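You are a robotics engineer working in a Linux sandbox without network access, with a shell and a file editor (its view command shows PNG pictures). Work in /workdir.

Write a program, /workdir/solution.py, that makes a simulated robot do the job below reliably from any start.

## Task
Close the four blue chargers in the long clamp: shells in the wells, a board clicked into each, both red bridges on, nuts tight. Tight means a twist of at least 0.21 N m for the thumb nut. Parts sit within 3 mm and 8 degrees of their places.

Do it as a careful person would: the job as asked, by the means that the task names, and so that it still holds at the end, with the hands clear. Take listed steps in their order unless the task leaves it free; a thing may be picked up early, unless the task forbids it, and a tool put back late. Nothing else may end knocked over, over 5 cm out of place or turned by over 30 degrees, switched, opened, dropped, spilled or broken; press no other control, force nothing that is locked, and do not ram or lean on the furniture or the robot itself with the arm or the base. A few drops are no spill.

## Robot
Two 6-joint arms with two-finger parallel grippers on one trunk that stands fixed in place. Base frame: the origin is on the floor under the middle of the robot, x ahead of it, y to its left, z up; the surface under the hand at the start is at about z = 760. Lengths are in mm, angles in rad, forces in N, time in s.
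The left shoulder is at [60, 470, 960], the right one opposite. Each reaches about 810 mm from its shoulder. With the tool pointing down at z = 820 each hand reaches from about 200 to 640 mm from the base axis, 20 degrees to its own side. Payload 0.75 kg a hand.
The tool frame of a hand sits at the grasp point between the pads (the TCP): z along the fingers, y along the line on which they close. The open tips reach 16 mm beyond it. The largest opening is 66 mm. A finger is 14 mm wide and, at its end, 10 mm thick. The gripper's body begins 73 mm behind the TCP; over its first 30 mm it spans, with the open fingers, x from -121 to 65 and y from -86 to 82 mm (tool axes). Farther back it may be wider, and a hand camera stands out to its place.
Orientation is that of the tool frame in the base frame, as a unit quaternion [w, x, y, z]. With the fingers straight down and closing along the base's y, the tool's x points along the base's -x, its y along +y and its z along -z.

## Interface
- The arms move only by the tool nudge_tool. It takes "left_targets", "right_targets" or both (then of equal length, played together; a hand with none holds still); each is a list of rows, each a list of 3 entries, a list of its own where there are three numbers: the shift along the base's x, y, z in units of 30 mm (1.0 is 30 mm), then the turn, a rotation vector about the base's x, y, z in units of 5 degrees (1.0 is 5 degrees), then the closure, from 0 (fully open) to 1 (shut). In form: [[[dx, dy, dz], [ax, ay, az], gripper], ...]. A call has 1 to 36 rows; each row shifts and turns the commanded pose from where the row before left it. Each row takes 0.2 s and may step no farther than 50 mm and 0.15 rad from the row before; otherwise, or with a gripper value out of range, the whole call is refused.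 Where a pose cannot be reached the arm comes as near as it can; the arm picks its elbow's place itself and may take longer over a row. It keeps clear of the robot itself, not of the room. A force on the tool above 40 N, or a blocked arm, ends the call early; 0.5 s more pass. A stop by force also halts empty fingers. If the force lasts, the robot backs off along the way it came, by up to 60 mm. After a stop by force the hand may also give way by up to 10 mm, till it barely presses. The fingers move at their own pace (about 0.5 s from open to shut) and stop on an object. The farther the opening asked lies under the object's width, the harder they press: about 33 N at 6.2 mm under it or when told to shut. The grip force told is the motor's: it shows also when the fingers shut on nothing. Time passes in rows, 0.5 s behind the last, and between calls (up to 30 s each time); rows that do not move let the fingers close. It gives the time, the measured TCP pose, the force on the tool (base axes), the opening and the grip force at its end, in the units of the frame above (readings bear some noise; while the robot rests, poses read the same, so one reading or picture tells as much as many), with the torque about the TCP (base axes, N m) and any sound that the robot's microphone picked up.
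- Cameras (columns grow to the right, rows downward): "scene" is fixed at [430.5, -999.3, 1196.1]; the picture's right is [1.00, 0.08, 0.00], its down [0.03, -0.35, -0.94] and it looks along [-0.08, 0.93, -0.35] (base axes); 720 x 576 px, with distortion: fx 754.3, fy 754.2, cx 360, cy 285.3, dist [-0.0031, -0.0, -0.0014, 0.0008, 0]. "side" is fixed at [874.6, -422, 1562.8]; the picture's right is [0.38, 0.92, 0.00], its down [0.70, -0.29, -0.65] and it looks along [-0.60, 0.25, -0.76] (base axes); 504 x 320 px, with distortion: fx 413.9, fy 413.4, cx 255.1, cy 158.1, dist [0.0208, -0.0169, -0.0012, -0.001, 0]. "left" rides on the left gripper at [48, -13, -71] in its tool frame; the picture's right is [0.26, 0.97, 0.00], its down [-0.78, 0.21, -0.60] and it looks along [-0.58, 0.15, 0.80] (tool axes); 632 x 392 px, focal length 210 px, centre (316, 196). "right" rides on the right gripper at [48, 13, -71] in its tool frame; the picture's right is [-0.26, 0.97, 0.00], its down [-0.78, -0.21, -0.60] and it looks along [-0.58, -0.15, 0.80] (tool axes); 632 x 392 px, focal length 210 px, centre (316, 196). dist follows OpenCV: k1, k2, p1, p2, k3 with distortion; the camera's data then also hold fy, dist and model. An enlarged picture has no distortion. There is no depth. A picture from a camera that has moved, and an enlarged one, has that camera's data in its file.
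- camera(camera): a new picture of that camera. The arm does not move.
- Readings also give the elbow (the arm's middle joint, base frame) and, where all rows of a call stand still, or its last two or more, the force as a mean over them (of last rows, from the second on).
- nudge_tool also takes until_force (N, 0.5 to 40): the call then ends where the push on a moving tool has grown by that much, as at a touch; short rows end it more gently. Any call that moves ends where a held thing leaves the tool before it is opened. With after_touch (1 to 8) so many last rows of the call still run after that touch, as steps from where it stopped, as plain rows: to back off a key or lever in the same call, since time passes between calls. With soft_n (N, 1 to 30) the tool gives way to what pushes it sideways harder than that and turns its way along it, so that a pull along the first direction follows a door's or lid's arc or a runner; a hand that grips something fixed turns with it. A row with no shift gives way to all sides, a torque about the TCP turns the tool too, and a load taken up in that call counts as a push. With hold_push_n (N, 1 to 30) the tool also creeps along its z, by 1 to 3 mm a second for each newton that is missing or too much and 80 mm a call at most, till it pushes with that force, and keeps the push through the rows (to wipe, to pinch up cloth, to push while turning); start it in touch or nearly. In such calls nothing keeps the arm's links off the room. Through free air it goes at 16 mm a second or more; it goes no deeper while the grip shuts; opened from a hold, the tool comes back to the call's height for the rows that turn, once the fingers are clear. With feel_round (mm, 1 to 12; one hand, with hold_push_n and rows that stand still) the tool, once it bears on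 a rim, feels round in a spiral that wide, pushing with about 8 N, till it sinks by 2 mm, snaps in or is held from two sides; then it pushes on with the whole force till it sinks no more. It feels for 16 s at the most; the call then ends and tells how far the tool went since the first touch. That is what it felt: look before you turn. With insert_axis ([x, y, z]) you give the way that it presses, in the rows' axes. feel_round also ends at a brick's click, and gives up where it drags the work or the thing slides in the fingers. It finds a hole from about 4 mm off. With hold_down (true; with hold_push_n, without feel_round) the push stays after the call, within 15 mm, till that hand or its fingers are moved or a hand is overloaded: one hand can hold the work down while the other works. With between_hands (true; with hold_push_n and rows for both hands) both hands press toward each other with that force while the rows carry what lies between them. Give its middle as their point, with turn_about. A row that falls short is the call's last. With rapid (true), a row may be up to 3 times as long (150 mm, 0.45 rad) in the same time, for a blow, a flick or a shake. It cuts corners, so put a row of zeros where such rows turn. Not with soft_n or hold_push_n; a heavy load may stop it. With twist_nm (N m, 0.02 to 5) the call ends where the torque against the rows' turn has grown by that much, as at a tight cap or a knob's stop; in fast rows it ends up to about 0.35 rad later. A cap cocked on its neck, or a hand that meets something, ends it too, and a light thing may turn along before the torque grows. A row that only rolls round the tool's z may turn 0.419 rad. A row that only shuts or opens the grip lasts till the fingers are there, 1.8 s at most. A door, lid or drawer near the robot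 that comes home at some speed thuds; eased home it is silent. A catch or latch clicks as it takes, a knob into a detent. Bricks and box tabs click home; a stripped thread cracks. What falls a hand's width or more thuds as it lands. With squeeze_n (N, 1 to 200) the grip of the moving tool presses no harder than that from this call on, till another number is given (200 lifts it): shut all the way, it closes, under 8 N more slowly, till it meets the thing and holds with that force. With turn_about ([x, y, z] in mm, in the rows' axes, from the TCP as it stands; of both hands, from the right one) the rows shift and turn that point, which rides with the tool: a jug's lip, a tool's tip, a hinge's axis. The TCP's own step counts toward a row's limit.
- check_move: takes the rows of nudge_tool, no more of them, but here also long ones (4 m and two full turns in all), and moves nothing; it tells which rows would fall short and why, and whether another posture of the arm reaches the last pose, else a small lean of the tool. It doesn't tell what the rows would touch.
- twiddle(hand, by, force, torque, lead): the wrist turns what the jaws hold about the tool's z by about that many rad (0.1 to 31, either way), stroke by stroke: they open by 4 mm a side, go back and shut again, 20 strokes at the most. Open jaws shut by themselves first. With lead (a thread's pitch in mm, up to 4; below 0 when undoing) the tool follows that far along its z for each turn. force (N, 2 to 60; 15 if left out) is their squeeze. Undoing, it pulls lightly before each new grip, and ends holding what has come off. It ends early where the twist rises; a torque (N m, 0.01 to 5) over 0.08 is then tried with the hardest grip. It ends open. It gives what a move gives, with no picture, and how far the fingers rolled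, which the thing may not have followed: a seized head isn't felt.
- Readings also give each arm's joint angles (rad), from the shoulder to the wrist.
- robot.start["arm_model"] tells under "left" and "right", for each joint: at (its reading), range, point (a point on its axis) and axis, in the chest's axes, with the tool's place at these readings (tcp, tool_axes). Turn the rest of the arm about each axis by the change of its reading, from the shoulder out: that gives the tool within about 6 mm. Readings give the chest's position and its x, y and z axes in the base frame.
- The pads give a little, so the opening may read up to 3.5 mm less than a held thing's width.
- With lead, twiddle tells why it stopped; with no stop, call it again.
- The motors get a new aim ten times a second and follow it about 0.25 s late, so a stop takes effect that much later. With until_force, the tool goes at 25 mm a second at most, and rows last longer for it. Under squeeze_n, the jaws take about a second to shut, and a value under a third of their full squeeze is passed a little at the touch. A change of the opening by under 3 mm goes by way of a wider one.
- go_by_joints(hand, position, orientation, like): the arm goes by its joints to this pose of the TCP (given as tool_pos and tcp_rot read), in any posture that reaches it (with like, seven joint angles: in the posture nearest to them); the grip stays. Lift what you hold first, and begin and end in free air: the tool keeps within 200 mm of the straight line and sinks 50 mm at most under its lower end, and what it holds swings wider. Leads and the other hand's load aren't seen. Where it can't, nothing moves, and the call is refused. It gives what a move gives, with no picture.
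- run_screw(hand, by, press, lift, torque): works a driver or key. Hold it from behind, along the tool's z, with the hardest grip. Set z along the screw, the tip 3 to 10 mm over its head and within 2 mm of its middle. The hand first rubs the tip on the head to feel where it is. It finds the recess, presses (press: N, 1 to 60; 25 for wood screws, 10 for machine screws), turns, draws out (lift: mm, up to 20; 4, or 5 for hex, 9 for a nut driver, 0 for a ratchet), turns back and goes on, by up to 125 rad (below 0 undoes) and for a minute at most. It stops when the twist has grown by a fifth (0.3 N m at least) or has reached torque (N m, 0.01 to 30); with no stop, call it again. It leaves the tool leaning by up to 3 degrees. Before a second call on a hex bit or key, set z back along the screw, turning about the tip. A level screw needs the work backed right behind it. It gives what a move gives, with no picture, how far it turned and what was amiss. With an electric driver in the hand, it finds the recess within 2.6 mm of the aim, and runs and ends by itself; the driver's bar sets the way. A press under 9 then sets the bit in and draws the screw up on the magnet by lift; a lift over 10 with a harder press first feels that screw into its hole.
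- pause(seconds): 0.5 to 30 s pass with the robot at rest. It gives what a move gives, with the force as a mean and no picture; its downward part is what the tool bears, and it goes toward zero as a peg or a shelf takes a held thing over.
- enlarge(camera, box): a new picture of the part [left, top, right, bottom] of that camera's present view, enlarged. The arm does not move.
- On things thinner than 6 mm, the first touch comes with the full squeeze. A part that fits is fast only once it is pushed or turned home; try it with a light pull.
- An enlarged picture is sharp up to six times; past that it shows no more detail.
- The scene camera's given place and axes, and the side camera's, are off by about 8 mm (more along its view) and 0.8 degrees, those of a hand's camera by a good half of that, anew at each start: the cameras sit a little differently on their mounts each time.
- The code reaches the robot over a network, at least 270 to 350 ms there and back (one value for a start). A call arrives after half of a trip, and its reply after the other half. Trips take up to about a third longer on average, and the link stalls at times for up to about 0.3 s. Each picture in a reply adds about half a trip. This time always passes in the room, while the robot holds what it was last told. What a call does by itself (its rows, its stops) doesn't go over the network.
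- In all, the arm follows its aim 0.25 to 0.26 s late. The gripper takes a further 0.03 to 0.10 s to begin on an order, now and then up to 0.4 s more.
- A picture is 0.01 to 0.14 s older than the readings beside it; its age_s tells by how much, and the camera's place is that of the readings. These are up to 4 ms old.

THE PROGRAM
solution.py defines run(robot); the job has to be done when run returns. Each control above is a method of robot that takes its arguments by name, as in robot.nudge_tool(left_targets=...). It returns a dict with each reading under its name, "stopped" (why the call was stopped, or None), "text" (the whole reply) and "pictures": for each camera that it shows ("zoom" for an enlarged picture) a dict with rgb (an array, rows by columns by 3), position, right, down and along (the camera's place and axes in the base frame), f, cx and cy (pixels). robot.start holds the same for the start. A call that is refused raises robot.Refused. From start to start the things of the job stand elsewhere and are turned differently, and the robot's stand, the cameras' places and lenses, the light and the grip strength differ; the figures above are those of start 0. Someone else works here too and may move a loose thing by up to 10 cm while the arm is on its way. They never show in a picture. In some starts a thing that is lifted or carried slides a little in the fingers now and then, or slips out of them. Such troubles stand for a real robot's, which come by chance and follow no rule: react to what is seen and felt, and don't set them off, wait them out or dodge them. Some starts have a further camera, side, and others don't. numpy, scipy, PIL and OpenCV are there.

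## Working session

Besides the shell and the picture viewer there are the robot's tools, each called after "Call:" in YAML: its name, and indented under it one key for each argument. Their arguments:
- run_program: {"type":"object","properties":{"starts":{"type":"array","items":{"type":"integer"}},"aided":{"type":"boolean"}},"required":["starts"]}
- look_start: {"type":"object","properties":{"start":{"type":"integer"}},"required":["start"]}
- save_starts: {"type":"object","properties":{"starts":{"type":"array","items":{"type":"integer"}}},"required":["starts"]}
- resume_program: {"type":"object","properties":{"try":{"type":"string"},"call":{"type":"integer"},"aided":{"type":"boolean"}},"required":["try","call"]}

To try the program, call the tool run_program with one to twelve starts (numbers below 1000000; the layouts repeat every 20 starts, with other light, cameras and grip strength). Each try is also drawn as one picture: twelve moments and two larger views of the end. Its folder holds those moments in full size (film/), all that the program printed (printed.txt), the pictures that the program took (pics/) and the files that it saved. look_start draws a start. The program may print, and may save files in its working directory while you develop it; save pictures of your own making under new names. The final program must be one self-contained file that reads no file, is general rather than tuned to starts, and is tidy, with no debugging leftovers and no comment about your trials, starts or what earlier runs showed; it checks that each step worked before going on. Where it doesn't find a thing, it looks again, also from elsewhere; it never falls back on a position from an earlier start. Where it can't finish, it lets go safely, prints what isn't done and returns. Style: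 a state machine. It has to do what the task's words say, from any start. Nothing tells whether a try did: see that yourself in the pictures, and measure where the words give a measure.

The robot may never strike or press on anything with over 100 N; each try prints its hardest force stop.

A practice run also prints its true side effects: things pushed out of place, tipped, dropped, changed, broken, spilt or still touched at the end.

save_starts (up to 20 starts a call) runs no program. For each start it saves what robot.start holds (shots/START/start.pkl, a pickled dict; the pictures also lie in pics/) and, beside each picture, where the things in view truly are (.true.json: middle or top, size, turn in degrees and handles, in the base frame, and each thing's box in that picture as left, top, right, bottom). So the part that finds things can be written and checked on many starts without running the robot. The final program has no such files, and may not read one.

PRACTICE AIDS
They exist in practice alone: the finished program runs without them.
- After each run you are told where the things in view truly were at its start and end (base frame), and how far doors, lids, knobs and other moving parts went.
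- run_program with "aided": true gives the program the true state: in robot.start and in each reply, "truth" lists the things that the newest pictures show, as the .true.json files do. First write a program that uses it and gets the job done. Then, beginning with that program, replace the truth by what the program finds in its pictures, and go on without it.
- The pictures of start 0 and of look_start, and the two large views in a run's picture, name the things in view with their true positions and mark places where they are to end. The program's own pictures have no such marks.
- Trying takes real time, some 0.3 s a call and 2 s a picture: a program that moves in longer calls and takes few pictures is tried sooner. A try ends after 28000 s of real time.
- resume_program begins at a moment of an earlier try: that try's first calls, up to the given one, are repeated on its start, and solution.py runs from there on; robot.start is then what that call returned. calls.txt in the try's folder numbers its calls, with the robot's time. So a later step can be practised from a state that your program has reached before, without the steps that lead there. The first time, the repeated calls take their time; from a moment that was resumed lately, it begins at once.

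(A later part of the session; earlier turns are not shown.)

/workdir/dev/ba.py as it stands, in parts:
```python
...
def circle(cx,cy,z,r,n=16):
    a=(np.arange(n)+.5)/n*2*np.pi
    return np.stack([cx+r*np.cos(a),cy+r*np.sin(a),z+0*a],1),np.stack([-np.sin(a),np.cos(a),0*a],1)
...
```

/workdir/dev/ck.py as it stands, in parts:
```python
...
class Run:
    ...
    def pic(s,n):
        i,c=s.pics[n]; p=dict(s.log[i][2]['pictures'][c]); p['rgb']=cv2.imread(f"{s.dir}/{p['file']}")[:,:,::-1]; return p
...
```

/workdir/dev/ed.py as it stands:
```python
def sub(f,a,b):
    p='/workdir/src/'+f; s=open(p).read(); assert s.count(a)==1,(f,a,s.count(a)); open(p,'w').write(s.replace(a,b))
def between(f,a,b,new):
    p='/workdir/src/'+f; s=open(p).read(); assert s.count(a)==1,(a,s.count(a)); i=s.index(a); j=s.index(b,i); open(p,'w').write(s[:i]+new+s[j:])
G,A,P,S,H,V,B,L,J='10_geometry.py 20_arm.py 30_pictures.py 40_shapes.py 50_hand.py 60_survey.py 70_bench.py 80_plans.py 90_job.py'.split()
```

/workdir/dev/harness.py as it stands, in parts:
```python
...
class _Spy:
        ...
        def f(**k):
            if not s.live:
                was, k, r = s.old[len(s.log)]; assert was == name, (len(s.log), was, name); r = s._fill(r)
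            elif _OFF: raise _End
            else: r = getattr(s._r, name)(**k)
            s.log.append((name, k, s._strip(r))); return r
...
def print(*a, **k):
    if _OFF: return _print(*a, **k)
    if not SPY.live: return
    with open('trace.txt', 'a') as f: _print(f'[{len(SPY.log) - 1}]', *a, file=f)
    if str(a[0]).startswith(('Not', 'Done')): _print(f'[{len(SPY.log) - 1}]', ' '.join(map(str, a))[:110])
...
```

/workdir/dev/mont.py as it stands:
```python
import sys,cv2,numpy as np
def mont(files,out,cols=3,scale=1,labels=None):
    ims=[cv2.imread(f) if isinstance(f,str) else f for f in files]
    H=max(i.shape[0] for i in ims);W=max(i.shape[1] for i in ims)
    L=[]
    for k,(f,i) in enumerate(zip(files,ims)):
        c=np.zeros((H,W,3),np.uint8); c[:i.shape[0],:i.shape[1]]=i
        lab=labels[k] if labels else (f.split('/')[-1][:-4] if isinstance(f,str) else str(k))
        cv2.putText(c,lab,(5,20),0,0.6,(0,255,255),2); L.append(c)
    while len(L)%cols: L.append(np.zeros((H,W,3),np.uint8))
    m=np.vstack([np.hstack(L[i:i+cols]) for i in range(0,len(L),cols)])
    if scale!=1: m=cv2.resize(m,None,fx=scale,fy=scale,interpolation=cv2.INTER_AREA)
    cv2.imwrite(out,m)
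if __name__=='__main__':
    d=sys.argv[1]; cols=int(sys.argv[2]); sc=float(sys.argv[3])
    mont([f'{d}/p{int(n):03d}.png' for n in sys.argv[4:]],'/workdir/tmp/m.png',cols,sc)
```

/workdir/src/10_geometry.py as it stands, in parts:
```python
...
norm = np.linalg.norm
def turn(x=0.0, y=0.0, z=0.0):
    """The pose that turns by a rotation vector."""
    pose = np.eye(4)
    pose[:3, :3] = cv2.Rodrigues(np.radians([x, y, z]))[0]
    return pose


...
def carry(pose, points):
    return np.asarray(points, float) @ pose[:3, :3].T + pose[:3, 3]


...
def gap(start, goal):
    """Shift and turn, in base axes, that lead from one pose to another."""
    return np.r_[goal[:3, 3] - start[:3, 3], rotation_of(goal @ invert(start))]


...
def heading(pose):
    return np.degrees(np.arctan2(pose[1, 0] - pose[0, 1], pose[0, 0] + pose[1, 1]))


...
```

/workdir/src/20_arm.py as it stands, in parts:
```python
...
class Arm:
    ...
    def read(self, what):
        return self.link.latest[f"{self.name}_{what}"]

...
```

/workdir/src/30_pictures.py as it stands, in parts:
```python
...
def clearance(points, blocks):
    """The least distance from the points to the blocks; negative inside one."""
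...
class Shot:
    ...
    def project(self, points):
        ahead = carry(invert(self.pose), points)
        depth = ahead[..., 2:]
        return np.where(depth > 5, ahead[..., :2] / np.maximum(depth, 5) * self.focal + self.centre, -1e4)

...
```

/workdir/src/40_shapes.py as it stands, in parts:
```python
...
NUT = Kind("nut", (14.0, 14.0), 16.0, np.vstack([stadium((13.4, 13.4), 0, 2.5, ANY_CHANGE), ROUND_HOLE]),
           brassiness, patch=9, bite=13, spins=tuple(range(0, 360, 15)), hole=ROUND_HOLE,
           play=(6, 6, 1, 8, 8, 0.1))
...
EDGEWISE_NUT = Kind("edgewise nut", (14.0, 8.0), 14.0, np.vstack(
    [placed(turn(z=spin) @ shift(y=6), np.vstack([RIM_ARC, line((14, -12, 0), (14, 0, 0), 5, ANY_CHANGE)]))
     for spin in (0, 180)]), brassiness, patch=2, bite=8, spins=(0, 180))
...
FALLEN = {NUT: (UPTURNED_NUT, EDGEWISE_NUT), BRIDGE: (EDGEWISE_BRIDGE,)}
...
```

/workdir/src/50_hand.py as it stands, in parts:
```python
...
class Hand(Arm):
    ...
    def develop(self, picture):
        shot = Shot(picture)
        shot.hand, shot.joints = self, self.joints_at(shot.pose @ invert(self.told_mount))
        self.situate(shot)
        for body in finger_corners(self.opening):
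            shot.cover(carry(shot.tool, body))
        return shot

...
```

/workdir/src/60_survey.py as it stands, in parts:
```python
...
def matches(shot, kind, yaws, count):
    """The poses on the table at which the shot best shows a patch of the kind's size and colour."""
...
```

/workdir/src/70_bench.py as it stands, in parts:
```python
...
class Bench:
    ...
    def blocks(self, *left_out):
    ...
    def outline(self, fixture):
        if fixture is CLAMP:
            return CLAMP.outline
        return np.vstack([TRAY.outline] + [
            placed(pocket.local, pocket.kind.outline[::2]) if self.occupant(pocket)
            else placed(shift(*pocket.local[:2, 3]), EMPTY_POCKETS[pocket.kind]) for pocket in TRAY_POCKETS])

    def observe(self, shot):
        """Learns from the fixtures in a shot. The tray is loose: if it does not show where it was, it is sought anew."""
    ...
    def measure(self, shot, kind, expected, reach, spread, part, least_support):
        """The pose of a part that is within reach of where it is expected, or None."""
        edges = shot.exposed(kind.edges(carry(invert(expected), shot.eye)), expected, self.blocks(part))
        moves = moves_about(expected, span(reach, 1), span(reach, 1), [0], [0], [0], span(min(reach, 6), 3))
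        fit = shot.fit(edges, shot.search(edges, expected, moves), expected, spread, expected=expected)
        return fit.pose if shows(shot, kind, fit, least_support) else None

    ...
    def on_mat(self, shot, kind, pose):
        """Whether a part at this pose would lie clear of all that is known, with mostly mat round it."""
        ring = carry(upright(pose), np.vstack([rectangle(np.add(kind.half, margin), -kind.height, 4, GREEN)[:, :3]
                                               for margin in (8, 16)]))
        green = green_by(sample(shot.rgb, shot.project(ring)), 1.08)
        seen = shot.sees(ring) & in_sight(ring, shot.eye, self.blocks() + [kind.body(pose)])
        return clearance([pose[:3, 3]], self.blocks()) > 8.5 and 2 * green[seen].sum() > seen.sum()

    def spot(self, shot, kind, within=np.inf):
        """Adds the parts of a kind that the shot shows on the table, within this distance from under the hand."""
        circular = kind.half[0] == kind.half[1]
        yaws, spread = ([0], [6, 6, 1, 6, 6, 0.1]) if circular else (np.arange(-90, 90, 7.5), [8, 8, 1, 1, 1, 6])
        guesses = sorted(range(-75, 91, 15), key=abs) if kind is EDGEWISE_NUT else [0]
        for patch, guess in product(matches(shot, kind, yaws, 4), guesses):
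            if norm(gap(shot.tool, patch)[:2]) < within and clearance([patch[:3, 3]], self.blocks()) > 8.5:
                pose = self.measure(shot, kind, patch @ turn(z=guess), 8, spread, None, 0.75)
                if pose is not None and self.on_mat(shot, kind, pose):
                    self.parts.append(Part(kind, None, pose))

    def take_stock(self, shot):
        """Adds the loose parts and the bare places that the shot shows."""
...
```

```bash
cd /workdir; tail -40 runs/040_start100/trace.txt | cut -c1-220; grep -h Trouble runs/040_*/trace.txt | sed 's/\[[0-9]*\]//' | sort | uniq -c | sort -rn
```

```text
[142] DROP nut (26, 180, [318.0, -465.0, 768.0], 109.0)
[142] Trouble: dropped for practice.
[149] == 11 upturned nut right cost 0 tilt 0 along 0 from (312 -461 776) to None (310 -300 776)
[151]    confirm p26 upturned nut True s0.98/54 moved (0.2 -0.7 -0.6 1.8 -0.8 0.0) at (311.9 -461.4 775.5) 
[158]    lower n7 met=False [0.7 -0.1 z28.5 F4] [0.7 -0.2 z20.4 F4] [-0.3 0.9 z14.1 F3] [-0.9 0.2 z9.9 F3] [-1.1 -0.4 z6.9 F3] [-0.9 -0.3 z3.8 F3] [-2.3 -0.5 z0.1 F4]
[162]    load p27 True s0.89/52 slid (-0.1 -1.2 -2.4 -2.3 -0.0 -0.0) w26.5 
[172]    lower n10 met=True [1.5 0.6 z15.6 F3] [0.1 0.3 z12.4 F2] [-0.9 -0.5 z8.8 F2] [-1.1 -0.7 z8.6 F3] [-0.1 -0.5 z8.2 F3] [0.7 -0.1 z7.0 F7] [0.9 -0.1 z6.8 F20]
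[178]    confirm p28 upturned nut True s1.00/54 moved (-0.2 0.9 -1.7 0.0 -0.1 -0.0) at (310.7 -299.2 774.3) 
[178]  > turn_over
[188]    lower n9 met=False [-0.4 0.1 z12.9 F2] [-1.0 0.5 z10.9 F3] [-1.8 -0.5 z7.1 F2] [-1.4 -0.3 z6.4 F2] [-1.7 -0.0 z4.3 F3] [-0.1 0.6 z1.2 F4] [0.4 0.7 z-0.9 F3]
[201]    lower n9 met=True [0.6 1.2 z18.5 F3] [1.2 1.1 z16.2 F2] [-0.8 -1.1 z15.9 F1] [-1.2 -1.2 z15.2 F3] [-0.0 0.2 z13.6 F1] [0.1 -0.1 z11.7 F1] [0.8 0.7 z11.5 F7]
[213]    lower n9 met=False [0.2 -0.0 z17.7 F1] [-0.4 -0.4 z15.3 F4] [-0.4 -0.2 z11.3 F3] [-1.0 -0.5 z8.5 F3] [-2.0 -0.6 z5.1 F3] [-0.8 -0.6 z2.3 F4] [-1.0 -1.1 z0.2 F3]
[226]    lower n9 met=True [0.2 0.8 z18.9 F2] [0.4 1.0 z16.1 F2] [0.1 0.6 z12.8 F1] [0.8 1.1 z10.5 F2] [0.3 0.3 z6.8 F2] [0.3 -0.3 z5.9 F6] [0.6 -0.2 z5.8 F13]
[228] Trouble: the upturned nut had to be righted.
[235] == 11 nut right cost 0 tilt 0 along 0 from (312 -297 776) to clamp (0 -65 59)
[237]    confirm p32 nut True s1.00/52 moved (-0.4 0.3 -0.3 -0.3 -1.2 -0.0) at (311.2 -297.0 776.0) 
[246]    lower n9 met=False [-2.3 -2.2 z12.5 F3] [-1.2 0.4 z11.8 F2] [0.1 0.3 z10.5 F4] [0.4 0.3 z6.4 F2] [0.4 0.0 z3.6 F4] [1.0 0.4 z1.4 F4] [0.7 0.1 z-0.3 F3]
[252]    heard thud
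[254] DROP nut (19, 180, [316.0, -458.0, 768.0], -70.0)
[254] Trouble: dropped for practice.
[261] == 11 upturned nut right cost 0 tilt 0 along 0 from (309 -454 776) to None (310 -300 776)
[263]    confirm p37 upturned nut True s0.98/54 moved (0.3 -0.8 -0.6 1.6 -0.5 0.0) at (309.7 -455.2 775.4) 
[272]    lower n9 met=False [-0.7 0.1 z14.0 F3] [-1.1 -0.0 z10.4 F4] [-2.5 -0.1 z6.5 F4] [-1.0 0.0 z6.0 F2] [1.2 -0.1 z4.3 F4] [0.1 0.1 z1.1 F2] [-0.6 -0.1 z0.1 F4]
[275] Trouble: the right arm was stopped: stopped in row 11 (right hand): the held thing left the tool; the commanded pose is now the measured one.
[275] Trouble: the upturned nut has slipped out of the fingers.
[282] == 11 nut right cost 0 tilt 0 along 0 from (358 -457 776) to clamp (0 -65 59)
[284]    confirm p41 nut True s1.00/52 moved (-0.2 -0.6 -0.2 1.5 0.9 0.0) at (357.6 -457.5 776.0) 
[294]    lower n10 met=False [-0.2 -0.0 z10.3 F3] [-0.2 0.1 z6.9 F4] [-1.4 -0.1 z3.8 F3] [-1.8 -0.1 z3.0 F3] [0.3 -0.2 z2.8 F3] [-0.1 -0.0 z1.2 F2] [-0.0 0.1 z0.0 F3]
[301]    heard thud
[303] DROP nut (7, 90, [316.0, -397.0, 774.0], 16.0)
[303] Trouble: dropped for practice.
[310]  > search
[329] Trouble: no nut was found within reach.
[329]  > search
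[348] Trouble: no nut was found within reach.
[348]  > search
[367] Trouble: no nut was found within reach.
[367]  > give_up
[368]  > finish
[369] Not done: 1 x nut.
     31  Trouble: dropped for practice.
     11  Trouble: the upturned nut had to be righted.
     11  Trouble: the nut lies upside down.
      3  Trouble: no nut was found within reach.
      2  Trouble: the right arm was stopped: stopped in row 1 (right hand): the held thing left the tool; the commanded pose is now the measured one.
      2  Trouble: the edgewise nut had to be righted.
      1  Trouble: the upturned nut has slipped out of the fingers.
      1  Trouble: the right arm was stopped: stopped in row 2 (right hand): the held thing left the tool; the commanded pose is now the measured one.
      1  Trouble: the right arm was stopped: stopped in row 11 (right hand): the held thing left the tool; the commanded pose is now the measured one.
      1  Trouble: the nut is not where it was.
      1  Trouble: the nut has slipped out of the fingers.
```

```bash
cd /workdir/runs/040_start100; ls p0*.png | tail -32 | head -8; python3 - <<'EOF'
import cv2,numpy as np
ims=[cv2.imread(f'p{n:03d}.png') for n in (42,43,44,45,46,47)]
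cv2.imwrite('/workdir/tmp/m.png',np.vstack([np.hstack(ims[i:i+2]) for i in (0,2,4)]))
EOF
cat /workdir/dev/ck.py; cat /workdir/dev/s24.py | head -40
```

```text
p041.png
p042.png
p043.png
p044.png
p045.png
p046.png
p047.png
p048.png
"""offline access to a run's checkpoints"""
import sys,glob,pickle
sys.path.insert(0,'/workdir/dev')
from mont import mont
_OFF=1
exec(''.join(open(f).read() for f in sorted(glob.glob('/workdir/src/*.py'))+['/workdir/dev/trace.py','/workdir/dev/harness.py']))
class _S: n=0; log=[0]; live=True; moved=False
SPY=_S()
from lib import draw, truth, plot
class Run:
    def __init__(s,name):
        s.dir='/workdir/runs/'+name; s.log=pickle.load(open(s.dir+'/log.pkl','rb')); s.points=pickle.load(open(s.dir+'/points.pkl','rb'))
        s.pics={int(p['file'][1:-4]):(i,c) for i,(n,k,r) in enumerate(s.log) for c,p in r['pictures'].items()}
    def pic(s,n):
        i,c=s.pics[n]; p=dict(s.log[i][2]['pictures'][c]); p['rgb']=cv2.imread(f"{s.dir}/{p['file']}")[:,:,::-1]; return p
    def job(s,call,latest=None):
        key=max((k for k in s.points if k[0]<=call),key=lambda k:(k[0],k[1]!="choose"))
        class R: Refused=Exception; start=s.log[0][2]
        job=Job.__new__(Job); job.link=Link(R()); _restore(job,s.points[key]); job.key=key; job.bench.__dict__.setdefault('spots',[])
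        job.link.latest=[r for _,_,r in s.log[:(latest or call)+1] if 'right_tool_pos' in r][-1]; return job
    def shot(s,n,observe=True):
        i,c=s.pics[n]; job=s.job(i-1,i); c=s.log[i][1].get('camera',c); hand=getattr(job,c); shot=hand.develop(s.pic(n))
        observe and job.bench.observe(shot)
        return job,shot
def ortho(shot,pose,half,k=12):
    xs,ys=np.arange(-half[0],half[0],1/k),np.arange(-half[1],half[1],1/k)
    P=lattice(xs,ys,[0]).reshape(len(xs),len(ys),3); px=shot.project(carry(pose,P)).astype(np.float32)
    im=cv2.remap(shot.rgb,px,None,cv2.INTER_CUBIC); return np.ascontiguousarray(np.clip(im,0,255).astype(np.uint8)[:,:,::-1])
from scipy.optimize import least_squares
def sizefit(shot,P,make,half,blocks=(),reach=2.5):
    x=np.r_[0,0,0,half]
    for it in range(3):
        pose=lambda x:P@shift(x[0],x[1])@turn(z=x[2])
        m=make(half); base=placed(pose(x),rescale(m,half,x[3:])); ok=shot.sees(base[:,:3])&in_sight(base[:,:3],shot.eye,blocks)
        if ok.mean()<.7: return None
        found,across,trust=shot.measure(base[ok],reach)
        res=lambda x:((shot.project(placed(pose(x),rescale(m,half,x[3:]))[ok,:3])-found)*across).sum(1)*trust
        x=least_squares(res,x,loss='soft_l1',f_scale=.4).x
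    return np.r_[x,np.sqrt(np.mean(res(x)**2))]
def rescale(m,h0,h1):
    m=m.copy(); m[:,:2]*=np.array(h1)/h0; return m
"""twist drops with and without a pop"""
import glob,pickle,sys,numpy as np
from scipy.spatial.transform import Rotation
P=[];N=[];other=[]
for d in sorted(glob.glob('runs/03[149]*')):
    log=pickle.load(open(d+'/log.pkl','rb')); prev=None; tw=[]
    for i,(name,k,r) in enumerate(log):
        if 'right_tool_pos' not in r: continue
        q=r['right_joint angles']; rows=k.get('right_targets')
        roll=rows and len(rows)==1 and r['right_width']>25 and r['right_width']<30 and r['right_finger_force']>15 and rows[0][2]==1 and 0<-rows[0][1][2]<1.3 and r['right_tool_pos'][2]>840 and abs(np.array(rows[0][0])).max()<1e-3
        pop='pop' in str(r.get('heard'))
        if roll:
            w,x,y,z=r['right_tcp_rot']; R=Rotation.from_quat([x,y,z,w]).as_matrix(); t=-R[:,2]@r['right_ft_torque']
            if len(tw)>=3 or pop: (P if pop else N).append((np.mean(tw[-3:]) if tw else 0,t,q[6]-prev[6],d[5:],i))
            tw.append(t)
        else:
            if pop: other.append((d[5:],i,name,len(rows or []),r['right_width']))
            tw=[]
        prev=q
print(len(P),len(N)); print('pops',' '.join(f'{a*100:.0f}>{b*100:.0f}/{c*100:.0f}' for a,b,c,*_ in P))
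print('drops',[(round(a*100),round(b*100),round(c*100),d,i) for a,b,c,d,i in N if a>.11 and b<.06]); print(other)
```

View /workdir/tmp/m.png

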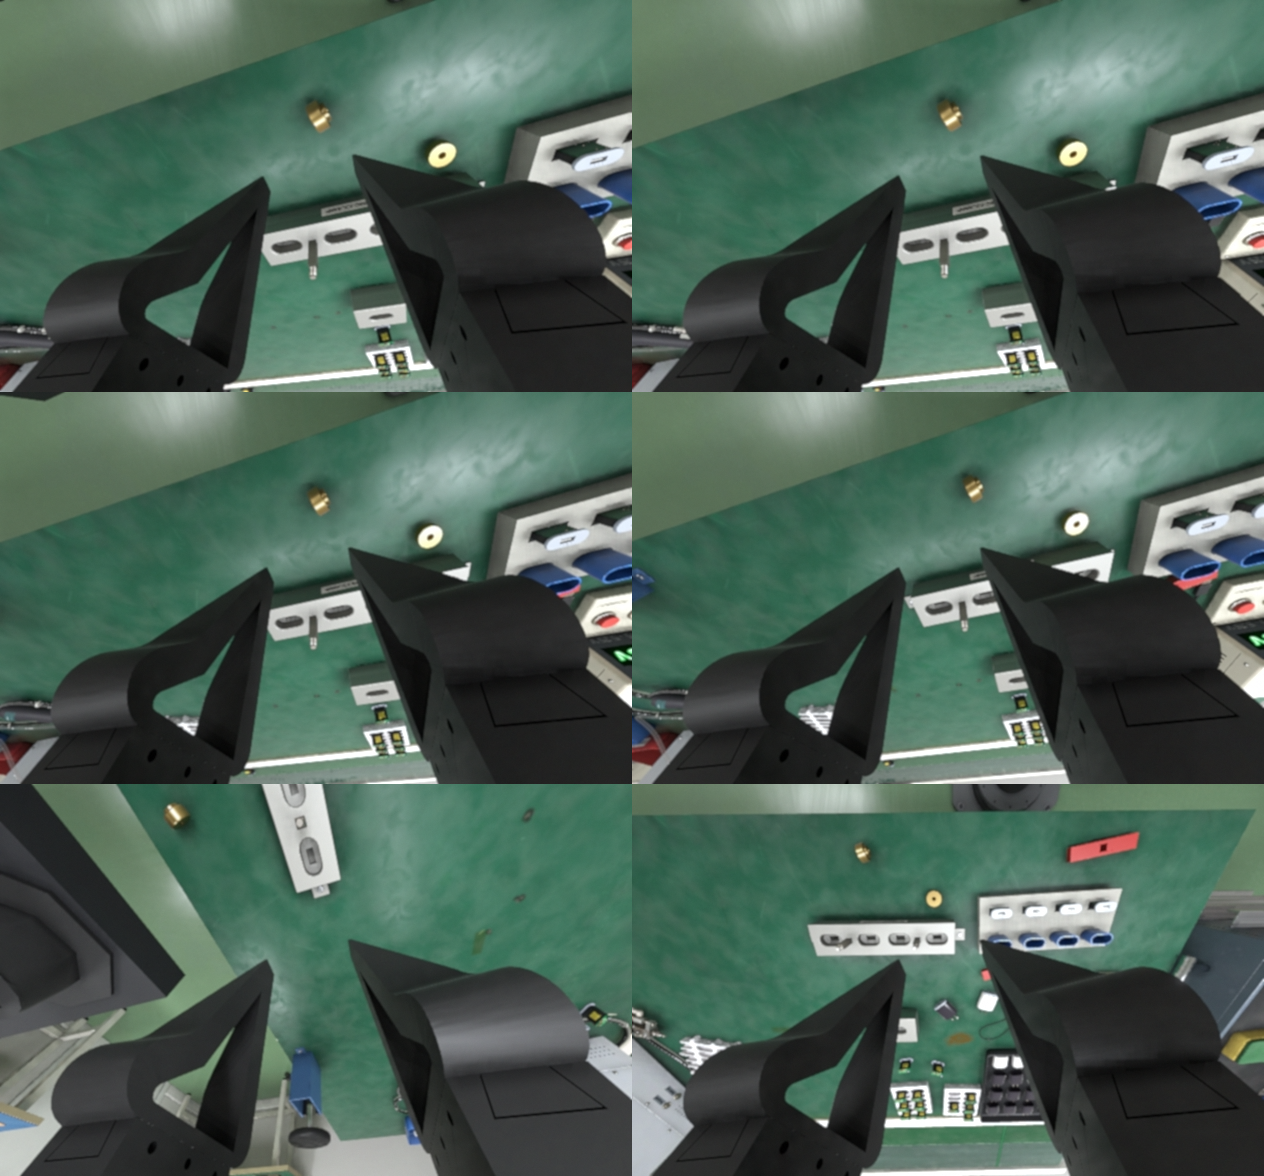

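```bash
cd /workdir; cat > dev/e17.py <<'EOF'
exec(open('/workdir/dev/ck.py').read())
R=Run('040_start100')
for n in (43,44,45):
    job,shot=R.shot(n); b=job.bench; kind=EDGEWISE_NUT
    print(n,job.key,[ (p.kind.name,p.local[:2,3].round()) for p in b.parts if p.carrier is None])
    for patch in matches(shot,kind,np.arange(-90,90,7.5),4):
        print('  patch',patch[:3,3],heading(patch).round(),'dist',norm(gap(shot.tool,patch)[:2]).round(),'clear',clearance([patch[:3,3]],b.blocks()).round())
        if norm(patch[:2,3]-[312,-397])<30:
            for g in sorted(range(-75, 91, 15), key=abs):
                pose=b.measure(shot,kind,patch@turn(z=g),8,[8,8,1,1,1,6],None,0.75); f=shot.last
                print('     ',g,round(f.support,2),f.count,f.pose[:3,3].round(),heading(f.pose).round(),pose is not None, pose is not None and b.on_mat(shot,kind,pose))
    print('  parts',[ (p.kind.name,p.local[:2,3].round()) for p in b.parts if p.carrier is None])
EOF
python3 dev/e17.py
```

```text
43 (304, 'look_below') [('nut', array([ 387., -276.])), ('bridge', array([304.,  11.]))]
  patch [ 310. -394.  774.] 0.0 dist 8.0 clear 112.0
      0 0.51 42 [ 302. -396.  774.] 10.0 False False
      -15 0.41 42 [ 302. -395.  774.] -1.0 False False
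      15 0.64 42 [ 309. -395.  774.] 17.0 False False
      -30 0.21 42 [ 304. -394.  774.] -34.0 False False
      30 0.71 42 [ 309. -395.  774.] 18.0 False False
      -45 0.32 42 [ 303. -391.  774.] -53.0 False False
      45 0.39 42 [ 302. -397.  774.] 39.0 False False
      -60 0.45 42 [ 304. -391.  774.] -60.0 False False
      60 0.29 42 [ 304. -399.  774.] 53.0 False False
      -75 0.45 42 [ 305. -390.  774.] -72.0 False False
      75 0.41 42 [ 305. -399.  774.] 81.0 False False
      90 0.46 42 [ 306. -390.  774.] 98.0 False False
  patch [ 376. -278.  774.] 60.0 dist 140.0 clear -1.0
  patch [ 512. -458.  774.] 0.0 dist 210.0 clear 29.0
  parts [('nut', array([ 387., -276.])), ('bridge', array([304.,  11.]))]
44 (304, 'look_below') [('nut', array([ 387., -276.])), ('bridge', array([304.,  11.]))]
  patch [ 310. -394.  774.] 0.0 dist 8.0 clear 112.0
      0 0.54 42 [ 302. -396.  774.] 9.0 False False
      -15 0.39 42 [ 303. -394.  774.] -4.0 False False
      15 0.7 42 [ 310. -395.  774.] 17.0 False False
      -30 0.29 42 [ 304. -394.  774.] -33.0 False False
      30 0.71 42 [ 310. -395.  774.] 19.0 False False
      -45 0.33 42 [ 304. -391.  774.] -55.0 False False
      45 0.47 42 [ 302. -397.  774.] 41.0 False False
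      -60 0.43 42 [ 304. -391.  774.] -63.0 False False
      60 0.23 42 [ 305. -400.  774.] 58.0 False False
      -75 0.47 42 [ 305. -390.  774.] -74.0 False False
      75 0.43 42 [ 306. -400.  774.] 84.0 False False
      90 0.52 42 [ 307. -389.  774.] 97.0 False False
  patch [ 382. -282.  774.] 45.0 dist 141.0 clear -1.0
  parts [('nut', array([ 387., -276.])), ('bridge', array([304.,  11.]))]
45 (304, 'look_below') [('nut', array([ 387., -276.])), ('bridge', array([304.,  11.]))]
  patch [ 310. -394.  774.] 0.0 dist 34.0 clear 112.0
      0 0.71 42 [ 310. -395.  774.] 14.0 False False
      -15 0.33 42 [ 310. -394.  774.] -8.0 False False
      15 0.7 42 [ 310. -395.  774.] 16.0 False False
      -30 0.38 42 [ 304. -392.  774.] -33.0 False False
      30 0.63 42 [ 303. -398.  774.] 21.0 False False
      -45 0.39 42 [ 303. -391.  774.] -51.0 False False
      45 0.42 42 [ 303. -397.  774.] 42.0 False False
      -60 0.46 42 [ 304. -390.  774.] -62.0 False False
      60 0.39 42 [ 304. -398.  774.] 50.0 False False
      -75 0.48 42 [ 308. -399.  774.] -76.0 False False
      75 0.48 42 [ 306. -401.  774.] 84.0 False False
      90 0.42 42 [ 307. -399.  774.] 94.0 False False
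  patch [ 382. -284.  774.] 30.0 dist 161.0 clear -1.0
  parts [('nut', array([ 387., -276.])), ('bridge', array([304.,  11.]))]
```

```bash
cd /workdir/dev; cat > /tmp/e.py <<'EOF'
from ed import *
sub(B,"""        guesses = sorted(range(-75, 91, 15), key=abs) if kind is EDGEWISE_NUT else [0]
""","""        guesses, least_support = (sorted(range(-75, 91, 15), key=abs), 0.65) if kind is EDGEWISE_NUT else ([0], 0.75)
""")
sub(B,"8, spread, None, 0.75)","8, spread, None, least_support)")
EOF
PYTHONPATH=. python3 /tmp/e.py; cd ..; cat > dev/e18.py <<'EOF'
"""every look_below picture: which fallen parts are spotted, against the truth"""
exec(open('/workdir/dev/ck.py').read())
import os
for d in sorted(glob.glob('/workdir/runs/040_*')):
    R=Run(os.path.basename(d))
    for (call,name) in sorted(R.points):
        if name!='look_below': continue
        ns=[n for n,(i,c) in R.pics.items() if i>call][:3]
        job=R.job(call); b=job.bench; old=list(b.parts)
        for n in ns:
            i,c=R.pics[n]; job.link.latest=[r for _,_,r in R.log[:i+1] if 'right_tool_pos' in r][-1]
            shot=getattr(job,c).develop(R.pic(n)); b.observe(shot); b.take_stock(shot)
            for kind in FALLEN.get(job.open_seats[0].kind,()): b.spot(shot,kind,within=160)
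        T=[(t['name'],t['tilt'],t['centre'][:2]) for t in R.log[i][2].get('truth',[]) if job.open_seats[0].kind.name in t['name']]
        out=[]
        for p in b.parts:
            if p not in old:
                t=min(T,key=lambda t:norm(t[2]-p.local[:2,3])); out.append(f"{p.kind.name} {norm(t[2]-p.local[:2,3]):.0f}mm tilt{t[1]}")
        print(d[-3:],call,out)
EOF
python3 dev/e18.py
```

```text
100 32 ['nut 9mm tilt180']
100 118 ['nut 8mm tilt0']
100 143 ['upturned nut 8mm tilt180']
100 229 ['nut 9mm tilt0']
100 255 ['upturned nut 8mm tilt180']
100 276 ['nut 7mm tilt0']
100 304 ['edgewise nut 7mm tilt90']
110 29 ['nut 3mm tilt180']
110 114 ['nut 4mm tilt0']
110 139 ['nut 3mm tilt180']
110 206 ['nut 3mm tilt0']
110 228 ['upturned nut 2mm tilt180']
110 310 ['nut 4mm tilt0']
110 338 ['nut 3mm tilt0']
110 367 ['nut 3mm tilt180']Traceback (most recent call last):
  File "/workdir/dev/e18.py", line 18, in <module>
    t=min(T,key=lambda t:norm(t[2]-p.local[:2,3])); out.append(f"{p.kind.name} {norm(t[2]-p.local[:2,3]):.0f}mm tilt{t[1]}")
ValueError: min() iterable argument is empty
```

```bash
cd /workdir; sed -i "s/t=min(T,key=lambda t:norm(t\[2\]-p.local\[:2,3\]));/t=min(T,key=lambda t:norm(t[2]-p.local[:2,3]),default=(0,-1,[0,0]));/" dev/e18.py; python3 dev/e18.py | tail -32; cat src/*.py > solution.py; python3 -m py_compile solution.py; grep -n "open(\|pickle\|truth\|print(" solution.py; awk 'length>125' solution.py | wc -l; cp solution.py old/final_041.py
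```

```text
110 496 ['nut 3mm tilt0']
110 523 ['nut 4mm tilt0']
110 549 ['nut 97mm tilt0']
110 579 ['bridge 4mm tilt180']
110 604 ['bridge 3mm tilt180']
110 628 ['bridge 3mm tilt180']
113 30 ['nut 4mm tilt180']
113 115 ['nut 4mm tilt0']
113 142 ['edgewise nut 5mm tilt90', 'edgewise nut 152mm tilt90']
113 203 ['nut 5mm tilt0']
113 228 ['nut 4mm tilt180']
113 314 ['nut 4mm tilt0']
113 339 ['nut 4mm tilt0']
113 365 ['nut 3mm tilt0']
113 390 ['nut 363mm tilt0']
113 415 ['bridge 4mm tilt0']
113 440 ['bridge 3mm tilt180']
113 465 ['bridge 3mm tilt180']
115 31 ['nut 2mm tilt0']
115 58 ['nut 1mm tilt180']
115 143 ['nut 1mm tilt0']
115 170 ['nut 0mm tilt180']
115 269 ['nut 1mm tilt0']
115 296 ['nut 1mm tilt180']
115 387 ['nut 2mm tilt0']
115 413 ['edgewise nut 1mm tilt90']
115 475 ['nut 433mm tilt-1']
115 557 ['nut 2mm tilt0']
115 583 ['nut 378mm tilt0']
115 609 ['bridge 2mm tilt0']
115 634 ['bridge 1mm tilt180']
115 661 ['bridge 1mm tilt0']
1246:                print(f"Trouble: {trouble}.")
1398:            print(f"The {seat.kind.name} is felt but not seen in the fingers.")
1559:        print("A board popped under the load; the nut was slackened and the board pressed home again.")
1633:                print(f"Not done: {count} x {kind.name}.")
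1635:            print("Done: the four chargers are closed in the clamp and both nuts are tight.")
3
```

```bash
cd /workdir; cat > dev/e19.py <<'EOF'
exec(open('/workdir/dev/ck.py').read())
R=Run('040_start113'); call=142
ns=[n for n,(i,c) in R.pics.items() if i>call][:3]
job=R.job(call); b=job.bench; ims=[]
for n in ns:
    i,c=R.pics[n]; job.link.latest=[r for _,_,r in R.log[:i+1] if 'right_tool_pos' in r][-1]
    shot=getattr(job,c).develop(R.pic(n)); b.observe(shot); b.take_stock(shot)
    for kind in FALLEN[NUT]: b.spot(shot,kind,within=160)
    print(n,[(p.kind.name,p.local[:3,3].round()) for p in b.parts if p.carrier is None])
    im=np.ascontiguousarray(shot.rgb.astype(np.uint8)[:,:,::-1])
    for p in b.parts:
        if p.kind is EDGEWISE_NUT:
            for q in shot.project(carry(p.local,p.kind.outline[:,:3])): cv2.circle(im,tuple(q.round().astype(int).tolist()),1,(0,0,255),-1)
    ims.append(im)
cv2.imwrite('tmp/m.png',np.vstack(ims))
EOF
python3 dev/e19.py
```

```text
23 [('bridge', array([276., -33., 775.])), ('nut', array([ 335., -247.,  776.])), ('bridge', array([277., 139., 774.])), ('edgewise nut', array([ 308., -357.,  774.]))]
24 [('bridge', array([276., -33., 775.])), ('nut', array([ 335., -247.,  776.])), ('bridge', array([277., 139., 774.])), ('edgewise nut', array([ 308., -357.,  774.])), ('edgewise nut', array([ 459., -351.,  774.]))]
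25 [('bridge', array([276., -33., 775.])), ('nut', array([ 335., -247.,  776.])), ('bridge', array([277., 139., 774.])), ('edgewise nut', array([ 308., -357.,  774.])), ('edgewise nut', array([ 459., -351.,  774.]))]
```

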